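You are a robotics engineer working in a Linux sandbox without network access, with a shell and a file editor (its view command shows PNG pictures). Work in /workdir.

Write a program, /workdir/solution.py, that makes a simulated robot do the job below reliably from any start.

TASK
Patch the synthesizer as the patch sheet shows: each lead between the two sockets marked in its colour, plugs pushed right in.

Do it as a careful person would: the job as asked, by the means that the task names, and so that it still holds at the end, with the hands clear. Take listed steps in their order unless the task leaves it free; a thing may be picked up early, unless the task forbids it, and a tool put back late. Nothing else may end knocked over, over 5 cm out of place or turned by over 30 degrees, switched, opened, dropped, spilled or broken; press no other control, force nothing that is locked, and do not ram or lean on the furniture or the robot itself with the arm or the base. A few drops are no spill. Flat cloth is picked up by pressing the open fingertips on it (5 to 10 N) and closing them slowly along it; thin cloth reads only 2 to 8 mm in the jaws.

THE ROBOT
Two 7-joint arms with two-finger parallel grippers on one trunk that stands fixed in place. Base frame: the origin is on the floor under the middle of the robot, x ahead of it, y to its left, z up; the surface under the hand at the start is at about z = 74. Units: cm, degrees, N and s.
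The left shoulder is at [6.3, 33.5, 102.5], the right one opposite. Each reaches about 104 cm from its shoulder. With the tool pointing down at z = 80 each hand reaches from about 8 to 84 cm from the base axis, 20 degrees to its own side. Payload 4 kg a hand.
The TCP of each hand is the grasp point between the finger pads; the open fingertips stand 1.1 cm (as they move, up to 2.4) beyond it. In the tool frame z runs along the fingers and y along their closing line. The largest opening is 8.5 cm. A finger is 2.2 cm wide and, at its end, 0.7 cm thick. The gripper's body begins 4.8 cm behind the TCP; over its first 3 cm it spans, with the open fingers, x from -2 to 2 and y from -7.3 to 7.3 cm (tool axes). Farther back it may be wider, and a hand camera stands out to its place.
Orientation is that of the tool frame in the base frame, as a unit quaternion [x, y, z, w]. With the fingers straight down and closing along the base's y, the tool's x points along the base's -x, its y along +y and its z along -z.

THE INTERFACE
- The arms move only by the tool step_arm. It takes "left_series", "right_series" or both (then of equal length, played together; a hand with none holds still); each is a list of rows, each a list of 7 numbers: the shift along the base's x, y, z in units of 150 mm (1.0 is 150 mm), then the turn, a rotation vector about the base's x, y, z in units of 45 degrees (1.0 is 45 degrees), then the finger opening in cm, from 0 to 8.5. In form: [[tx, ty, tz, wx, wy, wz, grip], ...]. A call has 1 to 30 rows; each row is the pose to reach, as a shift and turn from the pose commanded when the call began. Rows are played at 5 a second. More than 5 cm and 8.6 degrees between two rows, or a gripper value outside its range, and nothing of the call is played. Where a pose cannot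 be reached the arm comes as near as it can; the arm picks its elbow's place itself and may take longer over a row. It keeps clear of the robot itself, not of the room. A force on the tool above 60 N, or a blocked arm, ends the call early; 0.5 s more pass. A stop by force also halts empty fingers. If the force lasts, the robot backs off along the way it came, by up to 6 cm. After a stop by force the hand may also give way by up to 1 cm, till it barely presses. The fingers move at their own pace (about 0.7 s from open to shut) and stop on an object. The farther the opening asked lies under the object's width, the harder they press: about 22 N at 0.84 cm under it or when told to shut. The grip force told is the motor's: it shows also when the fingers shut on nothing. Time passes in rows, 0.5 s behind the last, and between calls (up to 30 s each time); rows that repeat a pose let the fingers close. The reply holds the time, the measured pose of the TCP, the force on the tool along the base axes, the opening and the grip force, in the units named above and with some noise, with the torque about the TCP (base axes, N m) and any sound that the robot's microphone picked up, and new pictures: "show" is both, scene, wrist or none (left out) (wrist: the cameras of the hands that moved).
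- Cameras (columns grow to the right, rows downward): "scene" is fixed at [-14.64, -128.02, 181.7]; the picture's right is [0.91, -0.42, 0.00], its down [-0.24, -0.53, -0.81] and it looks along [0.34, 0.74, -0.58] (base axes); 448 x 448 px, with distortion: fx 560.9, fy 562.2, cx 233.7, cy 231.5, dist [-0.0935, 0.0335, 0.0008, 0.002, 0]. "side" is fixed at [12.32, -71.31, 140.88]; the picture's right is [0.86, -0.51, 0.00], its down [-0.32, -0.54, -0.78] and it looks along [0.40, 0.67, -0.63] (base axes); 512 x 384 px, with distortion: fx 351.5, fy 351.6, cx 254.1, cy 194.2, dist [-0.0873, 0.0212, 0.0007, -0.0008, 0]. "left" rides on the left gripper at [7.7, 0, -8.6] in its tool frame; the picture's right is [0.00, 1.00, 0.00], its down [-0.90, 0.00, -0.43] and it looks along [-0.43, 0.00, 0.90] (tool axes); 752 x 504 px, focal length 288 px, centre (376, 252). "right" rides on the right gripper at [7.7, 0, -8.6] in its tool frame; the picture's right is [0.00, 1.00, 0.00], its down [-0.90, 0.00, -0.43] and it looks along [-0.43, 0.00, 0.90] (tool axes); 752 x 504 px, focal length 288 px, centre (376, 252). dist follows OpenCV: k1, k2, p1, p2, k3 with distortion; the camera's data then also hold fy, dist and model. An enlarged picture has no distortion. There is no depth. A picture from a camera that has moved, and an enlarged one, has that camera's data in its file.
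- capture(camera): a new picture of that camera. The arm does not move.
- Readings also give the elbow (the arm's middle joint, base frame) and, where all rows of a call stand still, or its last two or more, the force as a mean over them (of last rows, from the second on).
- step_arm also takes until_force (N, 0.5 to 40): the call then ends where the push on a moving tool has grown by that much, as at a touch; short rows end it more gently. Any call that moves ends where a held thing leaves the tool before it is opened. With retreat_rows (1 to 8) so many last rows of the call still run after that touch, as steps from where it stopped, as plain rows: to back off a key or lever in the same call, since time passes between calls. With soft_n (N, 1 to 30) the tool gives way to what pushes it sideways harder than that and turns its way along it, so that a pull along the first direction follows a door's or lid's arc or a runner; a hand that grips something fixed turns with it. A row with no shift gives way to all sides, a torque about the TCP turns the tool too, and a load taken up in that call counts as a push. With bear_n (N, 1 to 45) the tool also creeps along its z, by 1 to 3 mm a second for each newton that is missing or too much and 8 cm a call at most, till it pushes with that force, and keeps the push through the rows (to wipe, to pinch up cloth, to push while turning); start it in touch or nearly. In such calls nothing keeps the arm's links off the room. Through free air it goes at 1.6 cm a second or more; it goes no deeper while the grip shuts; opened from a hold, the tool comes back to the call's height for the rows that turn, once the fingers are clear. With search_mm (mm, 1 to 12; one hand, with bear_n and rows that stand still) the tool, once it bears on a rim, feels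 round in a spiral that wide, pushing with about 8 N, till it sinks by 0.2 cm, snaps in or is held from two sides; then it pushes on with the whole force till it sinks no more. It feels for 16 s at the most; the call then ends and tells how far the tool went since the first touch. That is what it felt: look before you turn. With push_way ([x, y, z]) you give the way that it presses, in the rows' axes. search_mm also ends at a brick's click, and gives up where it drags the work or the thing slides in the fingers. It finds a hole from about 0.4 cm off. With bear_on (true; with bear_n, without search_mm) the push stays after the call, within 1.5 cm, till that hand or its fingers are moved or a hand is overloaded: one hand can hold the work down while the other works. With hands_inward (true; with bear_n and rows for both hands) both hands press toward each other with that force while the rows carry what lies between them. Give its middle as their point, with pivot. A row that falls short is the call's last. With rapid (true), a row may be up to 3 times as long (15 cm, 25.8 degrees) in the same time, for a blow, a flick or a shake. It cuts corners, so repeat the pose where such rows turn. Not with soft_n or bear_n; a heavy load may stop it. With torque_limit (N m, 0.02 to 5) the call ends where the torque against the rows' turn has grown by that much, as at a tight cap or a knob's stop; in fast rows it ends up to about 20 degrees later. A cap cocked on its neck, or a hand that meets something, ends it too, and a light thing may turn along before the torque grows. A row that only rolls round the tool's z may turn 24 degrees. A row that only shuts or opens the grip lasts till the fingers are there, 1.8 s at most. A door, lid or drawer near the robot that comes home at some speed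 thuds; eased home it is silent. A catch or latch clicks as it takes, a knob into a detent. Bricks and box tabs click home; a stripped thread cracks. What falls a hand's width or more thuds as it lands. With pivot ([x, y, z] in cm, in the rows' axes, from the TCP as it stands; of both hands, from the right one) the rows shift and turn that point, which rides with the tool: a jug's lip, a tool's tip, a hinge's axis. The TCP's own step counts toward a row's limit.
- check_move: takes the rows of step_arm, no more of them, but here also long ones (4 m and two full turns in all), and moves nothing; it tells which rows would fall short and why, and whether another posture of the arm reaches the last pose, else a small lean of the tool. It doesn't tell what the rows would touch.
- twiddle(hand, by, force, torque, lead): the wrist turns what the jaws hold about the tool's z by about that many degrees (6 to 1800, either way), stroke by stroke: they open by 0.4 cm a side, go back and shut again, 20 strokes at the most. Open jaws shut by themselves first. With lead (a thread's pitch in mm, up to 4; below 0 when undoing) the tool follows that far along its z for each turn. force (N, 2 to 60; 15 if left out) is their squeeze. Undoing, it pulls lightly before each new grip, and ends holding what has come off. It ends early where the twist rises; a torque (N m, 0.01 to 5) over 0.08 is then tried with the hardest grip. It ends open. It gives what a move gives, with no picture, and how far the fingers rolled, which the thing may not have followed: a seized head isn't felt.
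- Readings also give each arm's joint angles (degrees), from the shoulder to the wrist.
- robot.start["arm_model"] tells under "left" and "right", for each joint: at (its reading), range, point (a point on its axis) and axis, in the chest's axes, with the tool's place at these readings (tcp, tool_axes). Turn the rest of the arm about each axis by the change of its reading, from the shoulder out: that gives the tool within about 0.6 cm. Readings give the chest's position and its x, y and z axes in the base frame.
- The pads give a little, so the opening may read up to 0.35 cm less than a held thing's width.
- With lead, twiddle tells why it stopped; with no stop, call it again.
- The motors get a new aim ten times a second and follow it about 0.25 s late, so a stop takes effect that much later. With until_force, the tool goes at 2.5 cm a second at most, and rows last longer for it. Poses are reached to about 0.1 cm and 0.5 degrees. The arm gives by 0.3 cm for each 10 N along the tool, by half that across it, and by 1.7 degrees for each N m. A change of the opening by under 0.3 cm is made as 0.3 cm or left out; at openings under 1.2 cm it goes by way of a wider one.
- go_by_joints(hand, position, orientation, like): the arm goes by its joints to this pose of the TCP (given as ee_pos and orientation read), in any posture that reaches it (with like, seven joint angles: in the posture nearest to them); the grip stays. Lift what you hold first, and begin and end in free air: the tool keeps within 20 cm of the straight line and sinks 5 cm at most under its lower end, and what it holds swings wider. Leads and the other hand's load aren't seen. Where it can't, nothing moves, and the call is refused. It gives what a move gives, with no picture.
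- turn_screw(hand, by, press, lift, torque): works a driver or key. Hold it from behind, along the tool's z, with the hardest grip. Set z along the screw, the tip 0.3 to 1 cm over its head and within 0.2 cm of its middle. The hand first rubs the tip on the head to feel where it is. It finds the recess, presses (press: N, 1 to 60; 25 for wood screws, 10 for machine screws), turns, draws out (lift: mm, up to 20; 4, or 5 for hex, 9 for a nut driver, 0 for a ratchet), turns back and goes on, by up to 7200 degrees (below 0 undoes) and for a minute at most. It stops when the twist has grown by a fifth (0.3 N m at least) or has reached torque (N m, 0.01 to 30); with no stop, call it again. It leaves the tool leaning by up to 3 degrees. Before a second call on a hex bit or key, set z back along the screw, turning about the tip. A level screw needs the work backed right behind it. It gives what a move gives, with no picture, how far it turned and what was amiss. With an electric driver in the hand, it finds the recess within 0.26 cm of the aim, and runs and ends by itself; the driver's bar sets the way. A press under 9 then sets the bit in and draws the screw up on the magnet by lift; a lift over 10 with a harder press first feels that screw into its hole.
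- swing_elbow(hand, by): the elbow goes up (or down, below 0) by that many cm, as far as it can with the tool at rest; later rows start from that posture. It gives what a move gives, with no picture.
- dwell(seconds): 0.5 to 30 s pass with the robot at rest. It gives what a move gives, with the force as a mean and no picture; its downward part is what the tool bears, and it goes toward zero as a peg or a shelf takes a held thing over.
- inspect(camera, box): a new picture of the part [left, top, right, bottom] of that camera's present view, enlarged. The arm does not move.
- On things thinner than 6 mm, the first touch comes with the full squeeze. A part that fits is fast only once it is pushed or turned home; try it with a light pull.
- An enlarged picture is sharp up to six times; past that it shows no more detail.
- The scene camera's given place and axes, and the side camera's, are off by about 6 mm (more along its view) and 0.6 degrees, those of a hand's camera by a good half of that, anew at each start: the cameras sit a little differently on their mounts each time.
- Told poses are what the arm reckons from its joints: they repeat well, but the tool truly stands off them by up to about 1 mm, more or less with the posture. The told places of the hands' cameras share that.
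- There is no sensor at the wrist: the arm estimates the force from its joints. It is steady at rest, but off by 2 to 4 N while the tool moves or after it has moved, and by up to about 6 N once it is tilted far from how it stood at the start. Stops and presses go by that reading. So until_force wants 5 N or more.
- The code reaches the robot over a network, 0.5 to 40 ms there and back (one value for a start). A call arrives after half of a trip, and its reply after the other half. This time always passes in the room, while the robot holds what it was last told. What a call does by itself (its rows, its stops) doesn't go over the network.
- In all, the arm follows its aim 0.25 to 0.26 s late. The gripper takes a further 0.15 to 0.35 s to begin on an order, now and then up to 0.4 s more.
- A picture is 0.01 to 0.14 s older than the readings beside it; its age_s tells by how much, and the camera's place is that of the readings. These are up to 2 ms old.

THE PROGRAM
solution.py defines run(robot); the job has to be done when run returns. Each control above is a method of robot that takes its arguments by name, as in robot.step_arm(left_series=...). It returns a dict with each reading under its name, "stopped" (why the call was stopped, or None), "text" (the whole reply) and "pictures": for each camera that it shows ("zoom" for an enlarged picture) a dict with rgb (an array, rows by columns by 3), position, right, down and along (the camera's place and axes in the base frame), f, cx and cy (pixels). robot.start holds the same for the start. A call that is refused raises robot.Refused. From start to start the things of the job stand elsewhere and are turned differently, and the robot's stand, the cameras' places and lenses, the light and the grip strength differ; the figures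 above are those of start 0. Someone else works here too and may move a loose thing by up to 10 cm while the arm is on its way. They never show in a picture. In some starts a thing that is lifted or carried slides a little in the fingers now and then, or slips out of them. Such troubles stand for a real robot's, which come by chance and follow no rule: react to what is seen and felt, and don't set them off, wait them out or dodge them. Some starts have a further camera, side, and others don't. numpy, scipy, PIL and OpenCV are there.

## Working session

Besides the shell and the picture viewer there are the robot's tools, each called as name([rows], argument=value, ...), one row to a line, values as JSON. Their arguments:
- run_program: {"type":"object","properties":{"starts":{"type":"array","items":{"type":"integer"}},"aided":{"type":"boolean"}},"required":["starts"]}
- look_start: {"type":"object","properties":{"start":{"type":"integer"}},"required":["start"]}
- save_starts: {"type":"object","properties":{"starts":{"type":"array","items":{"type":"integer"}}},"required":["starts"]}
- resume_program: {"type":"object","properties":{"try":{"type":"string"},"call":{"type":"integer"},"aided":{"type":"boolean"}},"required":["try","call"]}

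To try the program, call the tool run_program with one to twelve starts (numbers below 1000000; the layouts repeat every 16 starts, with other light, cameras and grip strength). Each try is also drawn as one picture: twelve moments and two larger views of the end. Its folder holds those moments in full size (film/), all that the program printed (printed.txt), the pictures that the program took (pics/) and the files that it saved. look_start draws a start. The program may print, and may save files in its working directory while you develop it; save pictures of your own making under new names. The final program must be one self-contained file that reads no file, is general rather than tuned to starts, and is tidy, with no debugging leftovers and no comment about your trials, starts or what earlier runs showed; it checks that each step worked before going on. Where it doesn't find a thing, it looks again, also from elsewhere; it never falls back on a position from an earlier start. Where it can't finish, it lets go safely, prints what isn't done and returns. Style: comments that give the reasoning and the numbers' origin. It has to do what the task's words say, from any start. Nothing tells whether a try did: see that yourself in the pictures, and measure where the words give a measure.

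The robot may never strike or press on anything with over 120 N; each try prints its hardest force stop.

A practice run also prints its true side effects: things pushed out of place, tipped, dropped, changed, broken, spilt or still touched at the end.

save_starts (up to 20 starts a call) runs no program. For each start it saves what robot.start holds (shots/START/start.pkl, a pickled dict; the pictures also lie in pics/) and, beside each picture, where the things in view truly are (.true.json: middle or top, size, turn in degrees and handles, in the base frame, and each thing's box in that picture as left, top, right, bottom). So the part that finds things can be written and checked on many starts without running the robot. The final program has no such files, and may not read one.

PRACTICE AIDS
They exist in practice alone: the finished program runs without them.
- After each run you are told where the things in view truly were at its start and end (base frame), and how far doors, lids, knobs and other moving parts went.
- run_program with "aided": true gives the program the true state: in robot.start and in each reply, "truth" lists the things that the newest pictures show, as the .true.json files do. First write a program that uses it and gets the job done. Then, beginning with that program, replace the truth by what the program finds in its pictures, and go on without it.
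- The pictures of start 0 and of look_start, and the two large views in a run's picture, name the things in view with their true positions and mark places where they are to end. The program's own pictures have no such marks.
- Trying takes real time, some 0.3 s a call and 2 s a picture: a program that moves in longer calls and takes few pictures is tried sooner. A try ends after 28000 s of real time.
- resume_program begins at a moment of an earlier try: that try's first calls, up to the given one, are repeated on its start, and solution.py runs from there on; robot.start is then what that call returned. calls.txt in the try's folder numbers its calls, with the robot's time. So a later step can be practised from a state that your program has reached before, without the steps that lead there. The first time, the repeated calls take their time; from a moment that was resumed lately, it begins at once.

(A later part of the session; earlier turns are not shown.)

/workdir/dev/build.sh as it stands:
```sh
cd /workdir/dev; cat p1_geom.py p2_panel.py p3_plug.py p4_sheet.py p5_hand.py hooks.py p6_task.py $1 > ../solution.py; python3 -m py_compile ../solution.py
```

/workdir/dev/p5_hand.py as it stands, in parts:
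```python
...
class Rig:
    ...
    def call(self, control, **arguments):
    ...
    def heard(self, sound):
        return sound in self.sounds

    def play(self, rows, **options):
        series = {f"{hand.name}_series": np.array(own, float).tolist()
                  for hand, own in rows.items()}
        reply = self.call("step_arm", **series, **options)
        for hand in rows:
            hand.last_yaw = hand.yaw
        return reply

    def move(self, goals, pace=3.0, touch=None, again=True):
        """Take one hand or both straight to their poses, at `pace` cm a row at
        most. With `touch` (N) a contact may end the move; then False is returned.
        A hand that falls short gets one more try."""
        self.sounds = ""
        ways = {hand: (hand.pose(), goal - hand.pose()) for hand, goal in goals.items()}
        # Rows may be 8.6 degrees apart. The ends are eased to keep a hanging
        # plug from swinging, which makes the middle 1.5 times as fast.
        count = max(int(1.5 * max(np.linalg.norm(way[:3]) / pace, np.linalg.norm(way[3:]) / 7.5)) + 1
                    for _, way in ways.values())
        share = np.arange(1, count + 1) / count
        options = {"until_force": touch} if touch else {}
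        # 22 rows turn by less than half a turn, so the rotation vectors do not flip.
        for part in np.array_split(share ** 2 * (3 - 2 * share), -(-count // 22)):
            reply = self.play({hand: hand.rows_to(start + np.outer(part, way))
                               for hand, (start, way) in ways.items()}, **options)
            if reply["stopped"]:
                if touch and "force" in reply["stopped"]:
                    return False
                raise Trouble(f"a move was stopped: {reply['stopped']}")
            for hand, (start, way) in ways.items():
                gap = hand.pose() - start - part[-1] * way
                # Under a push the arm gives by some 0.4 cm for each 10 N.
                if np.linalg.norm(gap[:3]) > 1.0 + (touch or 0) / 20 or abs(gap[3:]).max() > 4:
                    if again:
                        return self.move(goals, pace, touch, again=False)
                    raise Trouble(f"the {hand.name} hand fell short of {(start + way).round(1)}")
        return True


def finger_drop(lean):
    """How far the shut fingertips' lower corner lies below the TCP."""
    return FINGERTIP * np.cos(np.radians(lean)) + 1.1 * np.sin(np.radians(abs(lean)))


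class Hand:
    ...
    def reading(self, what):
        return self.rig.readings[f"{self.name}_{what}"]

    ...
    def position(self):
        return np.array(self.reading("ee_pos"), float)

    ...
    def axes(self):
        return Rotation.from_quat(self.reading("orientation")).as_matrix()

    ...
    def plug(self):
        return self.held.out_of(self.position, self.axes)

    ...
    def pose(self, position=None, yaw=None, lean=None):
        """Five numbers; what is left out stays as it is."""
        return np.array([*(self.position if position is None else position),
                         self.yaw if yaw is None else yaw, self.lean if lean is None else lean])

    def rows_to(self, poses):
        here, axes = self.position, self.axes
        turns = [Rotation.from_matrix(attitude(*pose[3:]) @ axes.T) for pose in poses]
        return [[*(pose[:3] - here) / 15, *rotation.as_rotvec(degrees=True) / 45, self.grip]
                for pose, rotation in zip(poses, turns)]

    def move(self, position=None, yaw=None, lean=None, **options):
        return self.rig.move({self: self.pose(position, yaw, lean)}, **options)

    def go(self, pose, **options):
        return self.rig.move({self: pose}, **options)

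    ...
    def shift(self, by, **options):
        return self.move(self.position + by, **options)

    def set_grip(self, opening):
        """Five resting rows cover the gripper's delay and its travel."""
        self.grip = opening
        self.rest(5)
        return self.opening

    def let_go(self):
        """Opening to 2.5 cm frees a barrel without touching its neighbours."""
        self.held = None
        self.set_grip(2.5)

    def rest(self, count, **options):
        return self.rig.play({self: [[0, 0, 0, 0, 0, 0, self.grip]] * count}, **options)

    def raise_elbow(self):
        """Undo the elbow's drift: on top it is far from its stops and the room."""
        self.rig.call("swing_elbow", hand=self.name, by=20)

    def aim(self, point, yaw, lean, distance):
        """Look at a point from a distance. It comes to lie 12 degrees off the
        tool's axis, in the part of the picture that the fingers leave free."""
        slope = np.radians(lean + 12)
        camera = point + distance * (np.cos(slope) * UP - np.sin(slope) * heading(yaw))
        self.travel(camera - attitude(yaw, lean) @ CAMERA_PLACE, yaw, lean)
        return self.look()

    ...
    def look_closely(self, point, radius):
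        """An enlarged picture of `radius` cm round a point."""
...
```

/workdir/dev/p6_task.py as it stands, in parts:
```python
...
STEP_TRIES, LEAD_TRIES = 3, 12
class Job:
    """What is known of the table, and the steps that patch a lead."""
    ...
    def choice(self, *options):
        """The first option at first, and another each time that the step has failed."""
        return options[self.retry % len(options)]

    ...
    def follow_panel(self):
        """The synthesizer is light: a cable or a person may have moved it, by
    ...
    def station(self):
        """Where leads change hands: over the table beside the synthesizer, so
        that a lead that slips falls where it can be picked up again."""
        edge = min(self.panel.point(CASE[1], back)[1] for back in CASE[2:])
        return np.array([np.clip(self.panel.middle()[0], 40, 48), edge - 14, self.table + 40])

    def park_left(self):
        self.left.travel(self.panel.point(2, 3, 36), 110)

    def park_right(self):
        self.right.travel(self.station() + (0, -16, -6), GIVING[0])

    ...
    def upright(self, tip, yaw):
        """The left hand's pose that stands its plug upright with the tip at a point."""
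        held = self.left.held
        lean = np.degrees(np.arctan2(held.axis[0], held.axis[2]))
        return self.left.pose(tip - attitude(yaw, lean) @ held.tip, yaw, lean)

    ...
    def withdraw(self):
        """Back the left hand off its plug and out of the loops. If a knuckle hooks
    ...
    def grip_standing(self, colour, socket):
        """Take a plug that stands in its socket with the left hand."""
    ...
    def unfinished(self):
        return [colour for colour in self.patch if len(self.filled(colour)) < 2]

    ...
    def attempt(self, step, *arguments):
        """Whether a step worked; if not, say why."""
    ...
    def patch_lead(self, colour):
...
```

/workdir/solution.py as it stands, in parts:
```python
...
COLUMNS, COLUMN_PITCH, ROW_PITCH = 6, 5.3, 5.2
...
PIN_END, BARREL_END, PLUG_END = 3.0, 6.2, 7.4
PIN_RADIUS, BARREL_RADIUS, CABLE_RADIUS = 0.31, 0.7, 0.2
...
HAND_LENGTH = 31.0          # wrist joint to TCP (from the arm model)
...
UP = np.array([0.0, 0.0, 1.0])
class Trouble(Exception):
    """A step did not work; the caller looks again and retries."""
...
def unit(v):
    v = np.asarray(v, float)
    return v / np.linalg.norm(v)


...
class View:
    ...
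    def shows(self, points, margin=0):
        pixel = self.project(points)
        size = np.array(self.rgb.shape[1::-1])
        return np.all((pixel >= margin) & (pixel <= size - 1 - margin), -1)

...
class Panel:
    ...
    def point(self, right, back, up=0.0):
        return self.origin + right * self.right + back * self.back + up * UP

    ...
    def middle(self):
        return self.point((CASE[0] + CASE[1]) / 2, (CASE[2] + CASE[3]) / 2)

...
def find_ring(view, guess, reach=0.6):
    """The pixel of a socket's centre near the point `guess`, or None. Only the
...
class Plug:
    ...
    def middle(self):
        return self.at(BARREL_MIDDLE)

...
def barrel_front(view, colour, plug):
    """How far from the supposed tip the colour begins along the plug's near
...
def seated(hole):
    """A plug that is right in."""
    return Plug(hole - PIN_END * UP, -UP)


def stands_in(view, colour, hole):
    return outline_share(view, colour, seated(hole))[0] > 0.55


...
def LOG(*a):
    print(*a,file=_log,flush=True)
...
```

```bash
cd /workdir/dev; head -c 28000 p6_task.py
```

```text
# ---------------------------------------------------------------------------
# The job
# ---------------------------------------------------------------------------
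# Where the pads take a plug (cm from its tip). On the pin the 2.2 cm wide finger
# stays clear of the barrel. On the barrel the fingertips end 0.5 cm behind its
# face, so that they stay off the panel when the plug is right in.
GRIP_ON_PIN, GRIP_ON_BARREL = 1.35, 5.3
PAD = 1.2               # a point well within the pads, along the tool from the TCP
SLANT = 20.0            # the barrel crosses the left tool's axis, so the cable passes the palm
GIVING = (90.0, 45.0)   # the right hand's yaw and lean that turn the tail up toward the left hand
HANGING = 34.5          # from the held plug's tail down to the free plug's tip
STEP_TRIES, LEAD_TRIES = 3, 12


class Job:
    """What is known of the table, and the steps that patch a lead."""

    def __init__(self, robot):
        self.rig = Rig(robot)
        self.left, self.right = Hand(self.rig, "left"), Hand(self.rig, "right")
        self.table = TABLE_Z
        self.panel = self.sheet = None
        self.patch = {}         # colour: its two sockets, in the order of plugging
        self.plugs = {}         # socket: the colour of the plug that is in it
        self.free_spot = None   # where the lead in hand was taken from
        self.retry = 0          # how often the present step has failed

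    def choice(self, *options):
        """The first option at first, and another each time that the step has failed."""
        return options[self.retry % len(options)]

    # ----- Looking round -----------------------------------------------------
    def survey(self):
        left, right = self.left, self.right
        for hand in (right, left):
            hand.move([*hand.position[:2], self.table + 38], lean=0)
        right.move([right.position[0], min(right.position[1], -30), self.table + 38])
        self.locate_panel()
        self.read_patch()
        self.touch_panel()
        self.panel = self.calibrate(left, [(45, -10, 32), (90, 25, 28), (180, 0, 24),
                                           (215, 10, 28)], doubt=[3, 3, 0.05, 3])
        self.park_left()
        self.calibrate(right, [(100, 30, 32), (140, 20, 25), (110, 35, 23)], doubt=[0.1] * 4)

    def locate_panel(self):
        """It may stand anywhere in view, facing the robot more or less."""
        z = self.table + PANEL_HEIGHT
        for x, y in np.roll([(42, 22), (48, 8), (45, 36), (42, -5)], -self.retry, 0):
            self.left.travel(np.array([x, y, self.table + 39]), 0)
            view = self.left.look()
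            self.panel = find_panel(view, z, Panel([x - 2, y + 8, z], 0), 32, np.arange(-60, 61, 4), {})
            if self.panel and len(find_rings(view, self.panel)) >= 8:
                return
        raise Trouble("the synthesizer was not found")

    def read_patch(self):
        for back, right, lean in ((9, 16, 35), (5, 10, 35), (6, 23, 30), (0, 15, 42)):
            place = self.panel.point(right, back, 29)
            self.left.travel(place, max(self.panel.yaw, bearing(place - self.left.shoulder) + 10), lean)
            reading = read_sheet(self.left.look(), self.table, 45)
            if reading:
                self.sheet, patch = reading
                # Each lead gets its left plug first, so that its cable trails
                # behind the left hand, and the leads follow from left to right.
                pairs = {colour: sorted(pair) for colour, pair in patch.items()}
                self.patch = dict(sorted(pairs.items(), key=lambda item: (item[1][1][0], item[1][0])))
                LOG(self.patch)
                return
        raise Trouble("the patch sheet could not be read")

    def touch_panel(self):
        """Feel the panel's height with shut fingers, midway between four sockets."""
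        left = self.left
        left.grip = 0
        left.travel(self.panel.point(3.5 * COLUMN_PITCH, ROW_PITCH / 2, 14), 150)
        left.shift(-9 * UP, touch=6)
        touched = not left.shift(-4 * UP, pace=0.15, touch=5)
        height = left.position[2] - FINGERTIP
        left.shift(6 * UP)
        left.grip = 8.5
        left.shift(8 * UP)
        LOG('  touch', height)
        if not touched or abs(height - self.panel.origin[2]) > 1.5:
            raise Trouble("the panel was not felt where it was seen")
        self.panel.origin[2] = height
        self.table = height - PANEL_HEIGHT

    def calibrate(self, hand, attitudes, doubt):
        """Find how a hand's camera is seated; returns the panel as it sees it."""
        sightings = []
        for yaw, lean, distance in attitudes:
            view = hand.aim(self.panel.point(15, ROW_PITCH / 2), yaw, lean, distance)
            # Near the known place only: a cropped view might match a column off.
            _, panel = match_panel(view, self.panel.origin[2], self.panel.middle(), 2.5,
                                   self.panel.yaw + np.arange(-4, 4.1))
            rings = find_rings(view, panel, 0.9)
            if len(rings) >= 6:
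                sightings.append((view.picture, rings))
        if len(sightings) < len(attitudes) - 1:
            raise Trouble(f"the {hand.name} camera saw too few sockets")
        mount, panel, misfit = calibrate(sightings, self.panel, doubt)
        LOG('  mount', hand.name, mount.round(5).tolist(), panel.origin, panel.yaw, misfit)
        if misfit > 1.0 or np.linalg.norm(mount[:3]) > 2.0:
            raise Trouble("the pictures of the panel disagree")
        hand.mount = mount
        return panel

    def follow_panel(self):
        """The synthesizer is light: a cable or a person may have moved it, by
        10 cm at most. Returns how far its sockets have gone."""
        panel = find_panel(self.left.look(), self.panel.origin[2], self.panel, 12,
                           np.arange(-32, 33, 4), self.plugs)
        if panel is None:
            raise Trouble("the synthesizer's sockets were not seen")
        gone = max(np.linalg.norm(panel.socket(s) - self.panel.socket(s)) for s in SOCKETS)
        LOG('  panel', gone)
        if gone > 0.25:     # less is within one picture's error
            self.panel = panel
        return gone

    def station(self):
        """Where leads change hands: over the table beside the synthesizer, so
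        that a lead that slips falls where it can be picked up again."""
        edge = min(self.panel.point(CASE[1], back)[1] for back in CASE[2:])
        return np.array([np.clip(self.panel.middle()[0], 40, 48), edge - 14, self.table + 40])

    def park_left(self):
        self.left.travel(self.panel.point(2, 3, 36), 110)

    def park_right(self):
        self.right.travel(self.station() + (0, -16, -6), GIVING[0])

    # ----- Picking a lead up -------------------------------------------------
    def seek(self, colour):
        """The most accessible loose plug of a colour and the level it lies on."""
        right = self.right
        right.grip = 8.5
        middle = self.station() * (1, 1, 0) + self.table * UP
        looks = [(0, -12, 180), (-4, -30, 150), (2, 4, 130), (10, -14, 200), (0, 22, 130)]
        for x, y, yaw in np.roll(looks, -(self.retry // 2), 0):
            area = middle + (x, y, 0)
            view = right.aim(area, yaw, -5, 42)
            right.raise_elbow()
            found = [(score - self.awkwardness(view, plug, level), plug, level)
                     for level in (self.table, self.panel.origin[2])
                     for score, plug in find_plugs(view, colour, level, area, 35)
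                     if self.is_loose(view, plug, level)]
            LOG('  found', [(round(float(s), 2), p.tip, round(bearing(p.axis))) for s, p, _ in found])
            if found:
                return self.choice(*sorted(found, key=lambda entry: -entry[0]))[1:]
        raise Trouble("no loose plug was found")

    def is_loose(self, view, plug, level):
        """Neither print on the sheet, nor in a socket, nor beside a knob."""
        pin = plug.at(GRIP_ON_PIN)
        if self.sheet.hides(view, plug.middle()) or self.pin_grip(plug, level) is None:
            return False
        if level == self.table:
            return self.panel.outside(pin) > 2
        return self.panel.outside(pin) < 0 and self.panel.local(pin)[1] < KNOB_ROW - 4

    def awkwardness(self, view, plug, level):
        """A penalty for cables under the fingers, a close case and a leaning grip."""
        footprint = lattice(plug.at(GRIP_ON_PIN), np.cross(UP, plug.axis), plug.axis,
                            np.linspace(-1.9, 1.9, 20), np.linspace(-1.3, 1.0, 12))
        clutter = sum(view.sample(mask, footprint).mean() for mask in colour_masks(view).values())
        return (4 * clutter + 0.1 * np.clip(8 - self.panel.outside(plug.tip), 0, 8)
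                + 0.02 * abs(self.pin_grip(plug, level)[4]))

    def pin_grip(self, plug, level):
        """The right hand's pose astride a lying pin, camera on the tip's side.
        It leans only as far as the elbow needs; None if that does not help."""
        yaw = self.right.wound(bearing(-plug.axis), plug.tip)
        for lean in (0, -4, 4, -8, 8, -12, 12, -16, 16, -20, 20):
            # The fingertips reach 0.55 cm past the pin's middle, 0.15 short of the table.
            place = plug.at(GRIP_ON_PIN) - (FINGERTIP - 0.55) * attitude(yaw, lean)[:, 2]
            place[2] = max(place[2], level + 0.1 + finger_drop(lean))
            pose = self.right.pose(place, yaw, lean)
            if self.right.reaches(pose):
                return pose
        return None

    def pick(self, colour):
        right = self.right
        self.park_left()
        plug, level = self.seek(colour)
        grip = self.pin_grip(plug, level)
        right.grip = 2.2
        right.move([*grip[:2], self.table + 30], grip[3], 0)
        views = []
        for side in (-5, 5):
            right.move(grip[:3] + 18 * UP + side * heading(grip[3] + 90), lean=grip[4])
            views.append(right.look_closely(plug.middle(), 6))
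        plug, score = fit_plug(views, colour, plug, lying(level, 0.4, 0.15), gates=WIDE_GATES)
        LOG('  plug', plug.tip, plug.axis, score); TRUTH(colour, plug)
        grip = self.pin_grip(plug, level)
        if score < 0.4 or grip is None:
            raise Trouble("the plug was not seen again from close by")
        grip[3] = wrap(grip[3], right.yaw - 180)
        right.go(grip + (0, 0, 6, 0, 0))
        right.go(grip + (0, 0, 2, 0, 0), touch=7)
        right.go(grip, pace=0.4, touch=6)
        if right.position[2] > grip[2] + 0.3:
            raise Trouble("the fingers came down on something")
        if abs(right.set_grip(0) - 2 * PIN_RADIUS) > 0.15:
            right.let_go()
            raise Trouble("the fingers did not shut on a pin")
        right.hold(plug, GRIP_ON_PIN)
        self.free_spot = plug.at(PLUG_END) * (1, 1, 0) + self.table * UP

    def lift(self, hand):
        """Straight up until the free plug hangs clear of all that stands below.
        A lead that snags stops the move."""
        clearance = 14 if self.panel.outside(hand.position) < 5 else 6
        height = self.table + HANGING + clearance
        if hand.position[2] < height - 2:
            top = np.array([np.clip(hand.position[0], 30, 48), hand.position[1], height])
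            if not hand.move(top, lean=-10 if hand is self.left else 0, touch=9):
                raise Trouble("the lead is caught on something")

    # ----- From hand to hand -------------------------------------------------
    def barrel_grip(self, plug):
        """The left hand's pose on the barrel of the plug in the right hand."""
        yaw = self.left.wound(self.right.yaw, plug.tip)
        tilt = np.degrees(np.arctan2(-plug.axis @ heading(yaw), -plug.axis[2]))
        # The two tools must stay 67 degrees apart, or the left camera meets the right hand.
        slant = min(SLANT, tilt + self.right.lean - 67)
        if slant < -4 or tilt > 100:
            raise Trouble("the plug has turned too far in the fingers")
        lean = slant - tilt
        return self.left.pose(plug.at(GRIP_ON_BARREL) - PAD * attitude(yaw, lean)[:, 2], yaw, lean)

    def sight_given(self, colour):
        """The plug in the right hand as the left camera sees it. Two views from
        either side fix its distance and slope, which one view leaves open."""
        left, right = self.left, self.right
        guess = right.plug
        pads = guess.at(GRIP_ON_PIN)
        lean = np.clip(SLANT - angle_between(guess.axis, -UP) + self.choice(0, 15, -20), -60, -5)
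        axes = attitude(right.yaw, lean)
        left.grip = 4.0
        views = []
        for side in (-5, 5):
            left.travel(guess.at(GRIP_ON_BARREL) + axes @ (0, side, -10), right.yaw, lean)
            views.append(left.look_closely(guess.middle(), 5))

        def pinched(plug):
            """The pin may have slid between the pads, but it still lies flat on them."""
            return np.append((plug.at(GRIP_ON_PIN) - pads) / 0.7, plug.axis @ right.axes[:, 1] / 0.05)

        best = (None, 0.0)
        for sag in (0, 20, -20, 45, 70):
            if best[1] < 0.75:
                start = guess.turned(pads, turn(right.axes[:, 1], sag))
                best = max(best, fit_plug(views, colour, start, pinched, gates=WIDE_GATES),
                           key=lambda fit: fit[1])
        if best[1] < 0.45:
            raise Trouble("the plug was not seen in the right hand")
        plug = best[0]; LOG('  handing', plug.tip - guess.tip, angle_between(plug.axis, guess.axis), best[1]); TRUTH(colour, plug)
        return best[0]

    def take_over(self, colour):
        left, right = self.left, self.right
        plug = self.sight_given(colour)
        right.hold(plug, GRIP_ON_PIN)
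        grip = self.barrel_grip(plug)
        back = np.append(-attitude(*grip[3:])[:, 2], (0, 0))
        left.go(grip + 8 * back)
        left.go(grip + 3 * back)
        if not left.go(grip, pace=0.6, touch=8) or abs(left.set_grip(0) - 2 * BARREL_RADIUS) > 0.2:
            left.set_grip(4.0)
            left.go(grip + 9 * back)
            raise Trouble("the left fingers missed the barrel")
        left.hold(plug, GRIP_ON_BARREL)
        right.let_go()
        right.shift(-7 * right.axes[:, 2])

    def hand_over_first(self, colour):
        self.lift(self.right)
        self.right.travel(self.station(), *GIVING)
        self.take_over(colour)

    def hand_over_second(self, colour):
        self.right.go(self.waiting_pose(self.patch[colour][0]))
        self.take_over(colour)
        self.park_right()

    def catch(self, colour):
        """Take the pin of the plug that hangs below the left hand, with the
        right hand lying level; its camera is then 10 cm lower."""
        left, right = self.left, self.right
        right.grip = 4.0
        right.travel(self.station() + (-3, -14, -8), *GIVING)
        self.lift(left)
        # The cable leaves the fingers in a bow of 4.5 cm. Turning the left hand
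        # turns a plug that hangs askew.
        yaw = self.choice(160, 70, 230)
        left.travel(self.station() + (-1, 5.5, 5) - 4.5 * heading(yaw), yaw, -25)
        tip = left.plug.at(PLUG_END) + 4.5 * heading(yaw) - HANGING * UP
        ahead = heading(GIVING[0])
        right.move(tip - 14 * ahead + 14 * UP, lean=60)
        views = []
        for side in (-4, 4):    # high enough that the fingers do not hide the tail
            right.move(tip - 11 * ahead + (side, 0, 4.5), lean=90)
            views.append(right.look_closely(tip + BARREL_MIDDLE * UP, 9))
        plug, score = find_hanging(views, colour, tip + BARREL_MIDDLE * UP, 9)
        if score < 0.5 or plug.tip[2] < self.table + 9.5:
            raise Trouble("the free plug was not seen hanging")
        LOG('  hanging', plug.tip - tip, score); TRUTH(colour, plug)
        # Square to the pin, but the wrist must not sink below the fingers.
        lean = 90 + np.degrees(np.arctan2(plug.axis @ ahead, -plug.axis[2]))
        if not 30 < lean < 102 or abs(plug.axis @ right.axes[:, 1]) > 0.6:
            raise Trouble("the free plug hangs askew")
        lean = min(lean, 90)
        along = attitude(GIVING[0], lean)[:, 2]
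        place = plug.at(GRIP_ON_PIN) - PAD * along
        right.move(place - 5 * along, lean=lean)
        right.move(place, pace=1)
        if abs(right.set_grip(0) - 2 * PIN_RADIUS) > 0.15:
            right.let_go()
            right.shift(-8 * along)
            raise Trouble("the fingers missed the hanging pin")
        right.hold(plug, GRIP_ON_PIN)
        # Both hands come to one height, which gives the cable slack.
        self.carry(self.station() * (1, 1, 0) + (0, 6, self.panel.origin[2]))

    # ----- Plugging in -------------------------------------------------------
    def carry(self, below):
        """Both hands, each with a plug, to 27 cm above a point at the panel's level."""
        self.rig.move({self.left: self.left.pose(below + 27 * UP, 180, -5),
                       self.right: self.right.pose(self.beside(below) + 23 * UP, *GIVING)})

    @staticmethod
    def beside(point):
        """15 cm leave room between the hands and slack in the cable. Nearer
        to the trunk than 29 cm the right elbow could not fold enough."""
        return np.array([max(point[0] - 4, 29), point[1] - 15, point[2]])

    def waiting_pose(self, socket):
        return self.right.pose(self.beside(self.panel.socket(socket)) + 16 * UP, *GIVING)

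    def upright(self, tip, yaw):
        """The left hand's pose that stands its plug upright with the tip at a point."""
        held = self.left.held
        lean = np.degrees(np.arctan2(held.axis[0], held.axis[2]))
        return self.left.pose(tip - attitude(yaw, lean) @ held.tip, yaw, lean)

    def way_in(self, colour, socket):
        """The left hand's yaw at a socket. The cable leaves the hand along this
        bearing and must head for its other end, or it winds round a finger.
        For the second plug it is turned toward the back, so that the loop
        falls away from the sockets that are still to come."""
        first, second = self.patch[colour]
        if socket == first:
            return self.choice(190, 170, 210)
        toward = bearing(self.panel.socket(first) - self.panel.socket(second))
        return wrap(toward, 0) - self.choice(40, 10, 60)

    def check_grip(self, colour):
        """Allow for a plug that has slid along in the left fingers."""
        left = self.left
        front = barrel_front(left.look_closely(left.plug.at(PIN_END), 4), colour, left.plug)
        LOG('  front', front); TRUTH(colour, left.plug)
        if front is not None:
            left.held.tip -= (front - PIN_END) * left.held.axis

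    def plug_first(self, colour):
        socket = self.patch[colour][0]
        self.carry(self.panel.socket(socket))
        self.follow_panel()
        self.check_grip(colour)
        above = self.upright(self.panel.socket(socket) + 3 * UP, self.way_in(colour, socket))
        if not self.rig.move({self.left: above, self.right: self.waiting_pose(socket)}, touch=10):
            raise Trouble("the way down to the socket is blocked")
        self.insert(colour, socket)

    def plug_second(self, colour):
        left = self.left
        first, socket = self.patch[colour]
        yaw = self.way_in(colour, socket)
        # As high as the cable allows, less 5 cm for its bends.
        span = np.linalg.norm(self.panel.socket(socket) - self.panel.socket(first))
        height = np.clip(np.sqrt(max(0, (CABLE_LENGTH - 5) ** 2 - span ** 2)) + 5, 13, 22)
        if not left.move(self.panel.socket(socket) + height * UP, yaw, 0, touch=9):
            raise Trouble("the cable does not reach")
        self.follow_panel()
        self.check_grip(colour)
        if not left.go(self.upright(self.panel.socket(socket) + 3 * UP, yaw), touch=10):
            raise Trouble("the way down to the socket is blocked")
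        self.insert(colour, socket)

    def sight_socket(self, socket):
        """The hole from close by. If a cable hides its ring, the other sockets serve."""
        hole = self.panel.socket(socket)
        view = self.left.look_closely(hole + 2 * UP, 5)
        pixel = find_ring(view, hole)
        TRUTH(None, self.left.plug)
        if pixel is not None:
            LOG('  ring', view.on_level(pixel, hole[2]) - hole)
            return view.on_level(pixel, hole[2])
        LOG('  ring None')
        if self.follow_panel() > 1:
            raise Trouble("the synthesizer has been moved")
        return self.panel.socket(socket)

    def feel_tip(self, spot):
        """Touch the bare panel with the pin. The camera tells the tip's direction
        well but not its distance; the touch tells that to 0.1 cm."""
        left = self.left
        left.go(self.upright(spot + 1.2 * UP, left.yaw), pace=1, touch=8)
        touched = not left.shift(-2.6 * UP, pace=0.2, touch=5)
        ray = left.plug.tip - left.position - left.axes @ CAMERA_PLACE
        error = ray * (spot[2] - left.plug.tip[2]) / ray[2]
        LOG('  touch', error, left.held.tip)
        left.shift(0.8 * UP)
        if not touched or abs(error[2]) > 1.1:
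            raise Trouble("the pin did not touch the panel where it should")
        left.held.tip += error @ left.axes

    def insert(self, colour, socket):
        """From 3 cm above the socket until the plug has snapped in."""
        left = self.left
        hole = self.sight_socket(socket)
        self.feel_tip(hole - 1.7 * heading(left.yaw + self.choice(0, 120, 240)))

        def depth():
            return hole[2] - left.plug.tip[2]

        left.go(self.upright(hole + 0.6 * UP, left.yaw), pace=1)
        # The pin slides in freely by 0.9 cm. Only then is it safe to push hard.
        left.shift(-2.6 * UP, pace=0.2, touch=6)
        LOG('  depth', depth())
        if depth() < 0.6:
            left.rest(3, bear_n=8, search_mm=6, push_way=[0, 0, -1])
            LOG('  searched', depth(), left.plug.tip - hole)
        if depth() < 0.6:
            raise Trouble("the pin did not find the socket")
        if not self.push_home(hole):
            raise Trouble("the plug did not snap in")
        self.plugs[socket] = colour
        left.let_go()
        self.withdraw()

    def push_home(self, hole):
        """Push until the fingertips are all but on the panel. That is 0.7 cm past
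        home, which the arm's give (0.3 cm for 10 N) turns into a firm push that
        cannot grow hard. If there is no snap the plug is askew or has slid in the
        fingers: the socket stands it upright for a new grip."""
        left = self.left
        for _ in range(3):
            left.move([*left.position[:2], hole[2] + finger_drop(left.lean) + 0.1], pace=0.25, touch=40)
            LOG('  pushed', hole[2] - left.plug.tip[2])
            if self.rig.heard("snap"):
                return True
            left.set_grip(2.5)
            left.go(self.upright(hole - 1.5 * UP, left.yaw), pace=1)
            if left.set_grip(0) < BARREL_RADIUS:
                break
        return False

    def withdraw(self):
        """Back the left hand off its plug and out of the loops. If a knuckle hooks
        one, the hand dips and turns out of it, rather than pull a plug out."""
        left = self.left
        left.shift(-6 * left.axes[:, 2], touch=10)
        low = left.pose()
        sideways = np.append(left.axes[:, 1], (0, 0))
        for side, twist in ((0, 0), (6, -40), (-6, 40), (6, 40), (-6, -40)):
            if side:
                left.go(low + side * sideways + (0, 0, 0, twist, 0), touch=8)
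            top = [*(left.position - 3 * left.axes[:, 2])[:2], self.panel.origin[2] + 24]
            if left.move(top, lean=0, touch=8):
                return
            left.go(low, touch=10)
        raise Trouble("the left hand is caught in a loop")

    # ----- When a step fails -------------------------------------------------
    def grip_standing(self, colour, socket):
        """Take a plug that stands in its socket with the left hand."""
        left = self.left
        yaw = self.way_in(colour, socket)
        self.park_right()
        left.grip = 3.0
        left.travel(self.panel.socket(socket) + 24 * UP, yaw)
        self.follow_panel()
        plug = seated(self.panel.socket(socket))
        along = attitude(yaw, SLANT)[:, 2]
        place = plug.at(GRIP_ON_BARREL) - PAD * along
        left.move(place - 7 * along, yaw, SLANT, touch=10)
        if not left.move(place, pace=0.6, touch=9) or abs(left.set_grip(0) - 2 * BARREL_RADIUS) > 0.2:
            left.let_go()
            raise Trouble("the plug in the socket could not be gripped")
        left.hold(plug, GRIP_ON_BARREL)

    def unplug(self, colour):
        """The other plug has fallen, perhaps among the others. Pulling this one
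        out again lets the lead hang free, as after the first hand-over."""
        socket = self.filled(colour)[0]
        self.grip_standing(colour, socket)
        if not self.left.shift(4.5 * UP, pace=0.3, touch=35):
            self.left.let_go()
            raise Trouble("the plug does not come out")
        del self.plugs[socket]

    def lay_down(self, hand):
        """Put a hanging lead on the table, drawing it out on the way down so that
        its plugs lie apart. Only the right hand reaches the lead's old place."""
        self.lift(hand)
        spot = self.station() * (1, 1, 0) + (-4, 0, self.table)
        if hand is self.right:
            spot[1] = min(spot[1], self.free_spot[1])
        hand.travel(spot + (16, 0, HANGING + 3), 90 if hand is self.left else 180)
        hand.shift(-8 * UP)
        hand.move(spot + 8 * UP, lean=-40 if hand is self.left else 0)
        hand.shift(-5 * UP, pace=0.5, touch=6)
        hand.let_go()
        hand.move(hand.position + 28 * UP, lean=0)

    def back_off(self):
        """After a failed step: note what has slipped, and lift low hands clear."""
        left, right = self.left, self.right
        for hand in (left, right):
            hand.rest(4)
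            if hand.held is not None and hand.opening < 0.4:
                hand.let_go()
        if left.position[2] < self.panel.origin[2] + 12:
            if left.held is None:
                self.withdraw()
            else:
                left.move([*left.position[:2], self.panel.origin[2] + 13], touch=25)
        if right.held is None and right.position[2] < self.table + 28:
            right.shift(-8 * right.axes[:, 2])
            right.move([*right.position[:2], self.table + 30], lean=min(right.lean, 45))

    def start_afresh(self, colour):
        """A step keeps failing with this grip, so give the grip up."""
        holding = [hand for hand in (self.left, self.right) if hand.held is not None]
        if len(holding) == 2:
            self.carry(self.station() * (1, 1, 0) + (0, 6, self.panel.origin[2]))
            self.left.let_go()
            self.left.shift(-8 * self.left.axes[:, 2])
            self.park_left()
        elif holding and self.filled(colour):
            holding[0].let_go()     # it hangs on its cable
            self.back_off()
        elif holding:
            (self.park_right if holding[0] is self.left else self.park_left)()
            self.lay_down(holding[0])

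    # ----- The whole ---------------------------------------------------------
    def filled(self, colour):
        return [socket for socket in self.patch[colour] if socket in self.plugs]

    def unfinished(self):
        return [colour for colour in self.patch if len(self.filled(colour)) < 2]

    def next_step(self, colour):
        """What follows from which hands hold a plug and how many plugs are in."""
        plugs_in = len(self.filled(colour))
        if plugs_in == 2:
            return None
        if self.left.held is not None:
            if plugs_in:
                return self.plug_second
            return self.catch if self.right.held is None else self.plug_first
        if
```

```bash
cd /workdir/dev; tail -c +27700 p6_task.py; cat tl.py; cat lq.py; cat zz.py; ls /workdir/runs | tail -20
```

```text
ugs are in."""
        plugs_in = len(self.filled(colour))
        if plugs_in == 2:
            return None
        if self.left.held is not None:
            if plugs_in:
                return self.plug_second
            return self.catch if self.right.held is None else self.plug_first
        if self.right.held is not None:
            return self.hand_over_second if plugs_in else self.hand_over_first
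        return self.unplug if plugs_in else self.pick

    def attempt(self, step, *arguments):
        """Whether a step worked; if not, say why."""
        try:
            LOG('STEP', *arguments, step.__name__)
            step(*arguments)
        except Trouble as trouble:
            LOG('TROUBLE', *arguments, trouble)
            return False
        return True

    def patch_lead(self, colour):
        failures = collections.Counter()
        while (step := self.next_step(colour)) and failures.total() < LEAD_TRIES:
            self.retry = failures[step]
            if not self.attempt(step, colour):
                failures[step] += 1
                self.attempt(self.back_off)
                if self.next_step(colour) == step and failures[step] % STEP_TRIES == 0:
                    self.attempt(self.start_afresh, colour)
        for hand in (self.left, self.right):    # the next lead needs empty hands
            if hand.held is not None and not self.attempt(self.start_afresh, colour):
                hand.let_go()

    def inspect(self):
        """Look at every plug again, since a later cable may have tugged at it.
        Cables hide some from any one side, so the best of three views counts."""
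        self.park_right()
        self.left.grip = 8.5
        gaps = dict.fromkeys(self.plugs, np.inf)
        for column, yaw in ((1.5, 200), (2.5, 60), (3.5, 150)):
            spot = self.panel.point(column * COLUMN_PITCH, ROW_PITCH / 2)
            self.left.aim(spot, yaw, 25, 36)
            view = self.left.look_closely(spot, 14)
            for socket, colour in self.plugs.items():
                front = barrel_front(view, colour, seated(self.panel.socket(socket)))
                if front is not None:
                    gaps[socket] = min(gaps[socket], front - PIN_END)
            LOG('  gaps', {s: round(float(g), 2) for s, g in gaps.items()})
        return gaps


def run(robot):
    job = Job(robot)
    for job.retry in range(4):
        if job.attempt(job.survey):
            break
    else:
        print("Not done: the synthesizer and its patch sheet could not be made out.")
        return
    for colour in job.patch:
        job.patch_lead(colour)
    job.attempt(job.inspect)
    job.attempt(job.park_left)
    print(job.unfinished())
import re,sys,glob
for pre in sys.argv[1:]:
  for run in sorted(glob.glob('/workdir/runs/%s*'%pre)):
    out=[];last='';n=0;col=''
    for l in open(run+'/log.txt'):
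        l=l.rstrip()
        if l.startswith('#'): n=l.split()[0]
        if l.startswith('STEP'):
            w=l.split()
            if len(w)==3 and w[1]!=col: col=w[1]; out.append('\n  '+col.upper()+':')
            if w[-1]!='back_off': out.append({'hand_over_first':'ho1','hand_over_second':'ho2','plug_first':'P1','plug_second':'P2'}.get(w[-1],w[-1]))
        elif l.startswith('TROUBLE'): out.append('[%s %s]'%(n,l[8:].replace(col+' ','',1).replace('the ','')[:70]))
        elif l.startswith('  searched'): out.append('s')
        elif l.startswith('  pushed'): out.append('p')
        elif l.startswith('  panel') and float(l.split()[1])>.25: out.append('moved%.1f'%float(l.split()[1]))
        elif l.startswith('  front') and (l.split()[1]=='None' or abs(float(l.split()[1])-3)>.25): out.append('front'+l.split()[1][:4])
        elif l.startswith('  handing') and float(l.split()[-2])>8: out.append('turned%.0f'%float(l.split()[-2]))
        elif l.startswith('  ring None'): out.append('noring')
        elif l.startswith('  gaps'): last=l
        elif 'heard:' in l and 'heard: snap' not in l: out.append('{%s %s}'%(n,l.split('heard: ')[1][:20]))
    print(run[-12:],' '.join(out)); 
    if last: print('  ',re.sub(r'[(),: ]+',' ',last))
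import re,sys,glob
run=sorted(glob.glob('/workdir/runs/%s*'%sys.argv[1]))[-1]; a,b=int(sys.argv[2]),int(sys.argv[3]); h=sys.argv[4] if len(sys.argv)>4 else 'lr'; w=int(sys.argv[5]) if len(sys.argv)>5 else 90
for l in open(run+'/log.txt'):
    m=re.match(r'#(\d+) t=\d+ \w+ ([lr]) (\S+) p=\[(.*?)\] y=(\S+) l=(\S+) F=\[(.*?)\] w=(\S+) g=(\S+) q=([-0-9 ]*)(.*)',l)
    if m and a<=int(m[1])<=b and m[2] in h:
        print(m[1],m[2],m[3].split('>',1)[-1][:22],'(%s)'%' '.join('%.0f'%float(x) for x in m[4].split()),m[5],m[6],'F%.0f'%sum(float(x)**2 for x in m[7].split(','))**.5,'w'+m[8][:3],'q',m[10].strip(),re.sub(r'\| hardest press.*','',m[11])[:w])
import sys
from ut import *
P=runpics(sys.argv[1]); sel=sys.argv[2]
if ':' in sel:
    a,b=[int(x) for x in sel.split(':')]; ks=[k for k in P if a<=k<=b]
else: ks=[int(k) for k in sel.split(',')]
cols=int(sys.argv[3]) if len(sys.argv)>3 else 4; w=int(sys.argv[4]) if len(sys.argv)>4 else 340
mont([P[k][0] for k in ks],cols,w,int(w*.77),labels=[str(k)+' '+P[k][1].split('>')[-2].split()[-1] if '>' in P[k][1] else k for k in ks])
005_start20
005_start3
005_start7
006_start0
007_start0
008_start0
009_start0
010_start0
011_start0
012_start0
013_start1
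013_start3
013_start6
013_start8
014_start18
014_start19
014_start22
014_start24
014_start28
014_start30
```

```bash
cd /workdir/runs; grep -h " swing " 014_start*/log.txt | cut -c1-260 | awk 'NR%6==0' | head -12; ls /workdir/dev; nproc
```

```text
#203 t=480 swing r attempt>pick>seek>raise_elbow p=[ 40.35 -17.96 106.47] y=180 l=-5 F=[-1.8, -2.2, -0.7] w=8.52 g=0.1 q=20 6 -5 97 3 73 -26 right hand out of reach, approached as far as the arm can: row 1
#293 t=689 swing r attempt>pick>seek>raise_elbow p=[ 41.85 -23.17 106.48] y=180 l=-5 F=[-1.3, 1.9, -0.9] w=8.52 g=0.0 q=26 5 11 98 0 72 -16 right hand out of reach, approached as far as the arm can: row 1
#394 t=864 swing r attempt>pick>seek>raise_elbow p=[ 38.58 -20.97 106.56] y=-180 l=-5 F=[-1.1, 1.1, 0.3] w=8.5 g=0.0 q=28 2 7 101 2 72 -22 right hand out of reach, approached as far as the arm can: row 1 | hardest press of base, trunk or arm so far: 70 N
#200 t=469 swing r attempt>pick>seek>raise_elbow p=[ 42.87 -18.38 106.47] y=180 l=-5 F=[1.5, -0.2, 0.2] w=8.51 g=0.0 q=32 9 10 94 0 73 -22 right hand out of reach, approached as far as the arm can: row 1
build.sh
e1.py
e2.py
e3.py
e4.py
hooks.py
lib0.py
lq.py
old2_p6.py
old_p2.py
old_p6.py
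ov.py
p1_geom.py
p2_panel.py
p3_plug.py
p4_sheet.py
p5_hand.py
p6_task.py
sm.sh
t2.py
t3.py
t4.py
t5.py
t6.py
t7.py
t8.py
t9.py
t_aim.py
t_col.py
t_loc.py
t_panel.py
t_plug.py
t_prof.py
t_ring.py
t_track.py
tl.py
ut.py
zz.py
2
```

```bash
cd /workdir/dev; cp p6_task.py old3_p6.py; cp p5_hand.py old3_p5.py
python3 - <<'EOF'
import re
s=open('p5_hand.py').read()
old=s[s.index('    def move(self, goals, pace=3.0'):s.index('def finger_drop')]
new='''    def move(self, goals, pace=3.0, touch=None):
        """Take one hand or both straight to their poses, at `pace` cm a row at
        most. With `touch` (N) a contact may end the move; then False is returned.
        A hand that falls short gets one more try."""
        self.sounds = ""
        for _ in range(2):
            outcome = self.glide(goals, pace, touch)
            if outcome != "short":
                return outcome == "there"
        raise Trouble("a hand fell short of its pose")

    def glide(self, goals, pace, touch):
        """One try of a move, which ends "there", "touched" or "short"."""
        ways = {hand: (hand.pose(), goal - hand.pose()) for hand, goal in goals.items()}
        # Rows may be 8.6 degrees apart. The ends are eased to keep a hanging
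        # plug from swinging, which makes the middle 1.5 times as fast.
        count = 1 + int(1.5 * max(max(np.linalg.norm(way[:3]) / pace, np.linalg.norm(way[3:]) / 7.5)
                                  for _, way in ways.values()))
        share = np.arange(1, count + 1) / count
        options = {"until_force": touch} if touch else {}
        # 22 rows turn by less than half a turn, so the rotation vectors do not flip.
        for part in np.array_split(share ** 2 * (3 - 2 * share), -(-count // 22)):
            reply = self.play({hand: hand.rows_to(start + np.outer(part, way))
                               for hand, (start, way) in ways.items()}, **options)
            if reply["stopped"]:
                if touch and "force" in reply["stopped"]:
                    return "touched"
                raise Trouble(f"a move was stopped: {reply['stopped']}")
            for hand, (start, way) in ways.items():
                if np.linalg.norm(way[:3]) > 7 or np.linalg.norm(way[3:]) > 20:
                    hand.mind_elbow()
            for hand, (start, way) in ways.items():
                gap = hand.pose() - start - part[-1] * way
                # Under a push the arm gives by some 0.4 cm for each 10 N.
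                if np.linalg.norm(gap[:3]) > 1.0 + (touch or 0) / 20 or abs(gap[3:]).max() > 4:
                    LOG('  short', hand.name, (start + way).round(1), gap.round(1))
                    return "short"
        return "there"


'''
s=s.replace(old,new)
old=s[s.index('    def raise_elbow'):s.index('    def aim(')]
new='''    def mind_elbow(self):
        """Over many moves the elbow drifts sideways, until a joint meets its stop.
        Right above the line from shoulder to wrist it is far from all stops."""
        wrist = self.position - HAND_LENGTH * self.axes[:, 2]
        sideways = unit(np.cross(UP, wrist - self.shoulder))
        if abs((self.reading("elbow") - self.shoulder) @ sideways) > 6:
            self.rig.call("swing_elbow", hand=self.name, by=20)

'''
s=s.replace(old,new)
open('p5_hand.py','w').write(s)

s=open('p6_task.py').read()
s=s.replace('''            right.raise_elbow()
''','')
s=s.replace("np.clip(self.panel.middle()[0], 40, 48), edge - 14, self.table + 40]","np.clip(self.panel.middle()[0] - 2, 40, 44), edge - 14, self.table + 38]")
s=s.replace("self.choice(0, 15, -20), -60, -5)","self.choice(0, -20, -10), -60, -22)")
s=s.replace("self.station() + (0, -16, -6)","self.station() + (0, -16, -4)")
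s=s.replace("self.station() + (-3, -14, -8)","self.station() + (-3, -14, -6)")
s=s.replace("self.station() + (-1, 5.5, 5)","self.station() + (-1, 5.5, 7)")
old=s[s.index("        if not self.left.shift(4.5 * UP, pace=0.3, touch=35):"):s.index("    def lay_down")]
new='''        out = False
        try:
            out = self.left.shift(4.5 * UP, pace=0.3, touch=35)
        finally:
            if out or self.rig.heard("pop"):
                del self.plugs[socket]
            else:
                self.left.let_go()
        if socket in self.plugs:
            raise Trouble("the plug does not come out")

    def press_again(self, colour, socket):
        """Push on a plug that has been drawn part of the way out."""
        self.grip_standing(colour, socket)
        self.push(self.panel.socket(socket))
        self.left.let_go()
        self.withdraw()

'''
s=s.replace(old,new)
old=s[s.index("    def push_home"):s.index("    def withdraw")]
new='''    def push(self, hole):
        """Down until the fingertips are all but on the panel. That is 0.7 cm past
        home, which the arm's give (0.3 cm for 10 N) turns into a firm push that
        cannot grow hard. Returns whether the plug was heard to snap in."""
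        left = self.left
        left.move([*left.position[:2], hole[2] + finger_drop(left.lean) + 0.1], pace=0.25, touch=40)
        LOG('  pushed', hole[2] - left.plug.tip[2])
        return self.rig.heard("snap")

    def push_home(self, hole):
        """Without a snap the plug is askew or has slid in the fingers. Let go,
        it is stood upright by its socket, ready for a new grip."""
        left = self.left
        for _ in range(3):
            if self.push(hole):
                return True
            left.set_grip(2.5)
            left.go(self.upright(hole - 1.5 * UP, left.yaw), pace=1)
            if left.set_grip(0) < BARREL_RADIUS:
                break
        return False

'''
s=s.replace(old,new)
old=s[s.index("        for hand in (self.left, self.right):    # the next lead needs"):]
new='''        self.empty_hands(colour)

    def empty_hands(self, colour):
        """Put down a lead that could not be patched; let go only if that fails too."""
        for _ in range(4):
            if self.left.held is not None or self.right.held is not None:
                self.attempt(self.start_afresh, colour)
        for hand in (self.left, self.right):
            if hand.held is not None:
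                self.attempt(hand.let_go)

    def inspect(self):
        """Look at every plug again, since a later cable may have tugged at it.
        Cables hide some from any one side, so the best of three views counts.
        Sockets found empty are struck off; those with a raised plug are returned."""
        self.park_right()
        self.left.grip = 8.5
        self.park_left()
        self.follow_panel()
        gaps = dict.fromkeys(self.plugs, np.inf)
        bare = set()
        for column, yaw in ((1.5, 200), (2.5, 60), (3.5, 150)):
            spot = self.panel.point(column * COLUMN_PITCH, ROW_PITCH / 2)
            self.left.aim(spot, yaw, 25, 36)
            view = self.left.look_closely(spot, 14)
            for socket, colour in self.plugs.items():
                hole = self.panel.socket(socket)
                front = barrel_front(view, colour, seated(hole))
                if front is not None:
                    gaps[socket] = min(gaps[socket], front - PIN_END)
                if find_ring(view, hole) is not None and not stands_in(view, colour, hole):
                    bare.add(socket)
            LOG('  gaps', {s: round(float(g), 2) for s, g in gaps.items()}, bare)
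        # A plug that is right in reads within 0.1 cm of the panel.
        doubtful = [socket for socket, gap in gaps.items() if gap > 0.3]
        for socket in bare.intersection(doubtful):
            del self.plugs[socket]
        self.raised = [socket for socket in doubtful if socket in self.plugs]

    def patch_all(self):
        """Patch, inspect and mend, until nothing is amiss or the rounds are used up."""
        for _ in range(ROUNDS):
            for socket in self.raised:
                if not self.attempt(self.press_again, self.plugs[socket], socket):
                    self.attempt(self.left.let_go)
                    self.attempt(self.back_off)
            for colour in self.unfinished():
                self.patch_lead(colour)
            if self.attempt(self.inspect) and not self.raised and not self.unfinished():
                return


def run(robot):
    job = Job(robot)
    for job.retry in range(4):
        if job.attempt(job.survey):
            break
    else:
        print("Not done: the synthesizer and its patch sheet could not be made out.")
        return
    job.patch_all()
    job.attempt(job.back_off)
    for colour in job.unfinished():
        print(f"Not done: the {colour} lead is not patched.")
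    for socket in job.raised:
        print(f"Not done: a {job.plugs[socket]} plug does not look right in.")
    if not job.unfinished() and not job.raised:
        print(f"Done: {len(job.patch)} leads are patched as the sheet shows.")
'''
s=s.replace(old,new)
s=s.replace("STEP_TRIES, LEAD_TRIES = 3, 12","STEP_TRIES, LEAD_TRIES, ROUNDS = 3, 12, 3")
s=s.replace('''        self.free_spot = None ''','''        self.raised = []        # the sockets whose plugs did not look right in
        self.free_spot = None ''')
s=s.replace('''        for hand in (left, right):
            hand.rest(4)
''','''        for hand in (left, right):
            hand.rest(4)
            hand.mind_elbow()
''')
s=s.replace('''        Sockets found empty are struck off; those with a raised plug are returned."""''','''        Sockets found empty are struck off; those with a raised plug are noted."""''')
open('p6_task.py','w').write(s)
EOF
sh build.sh; grep -n "raise_elbow\|again=" ../solution.py
```

```text
(no output)
```

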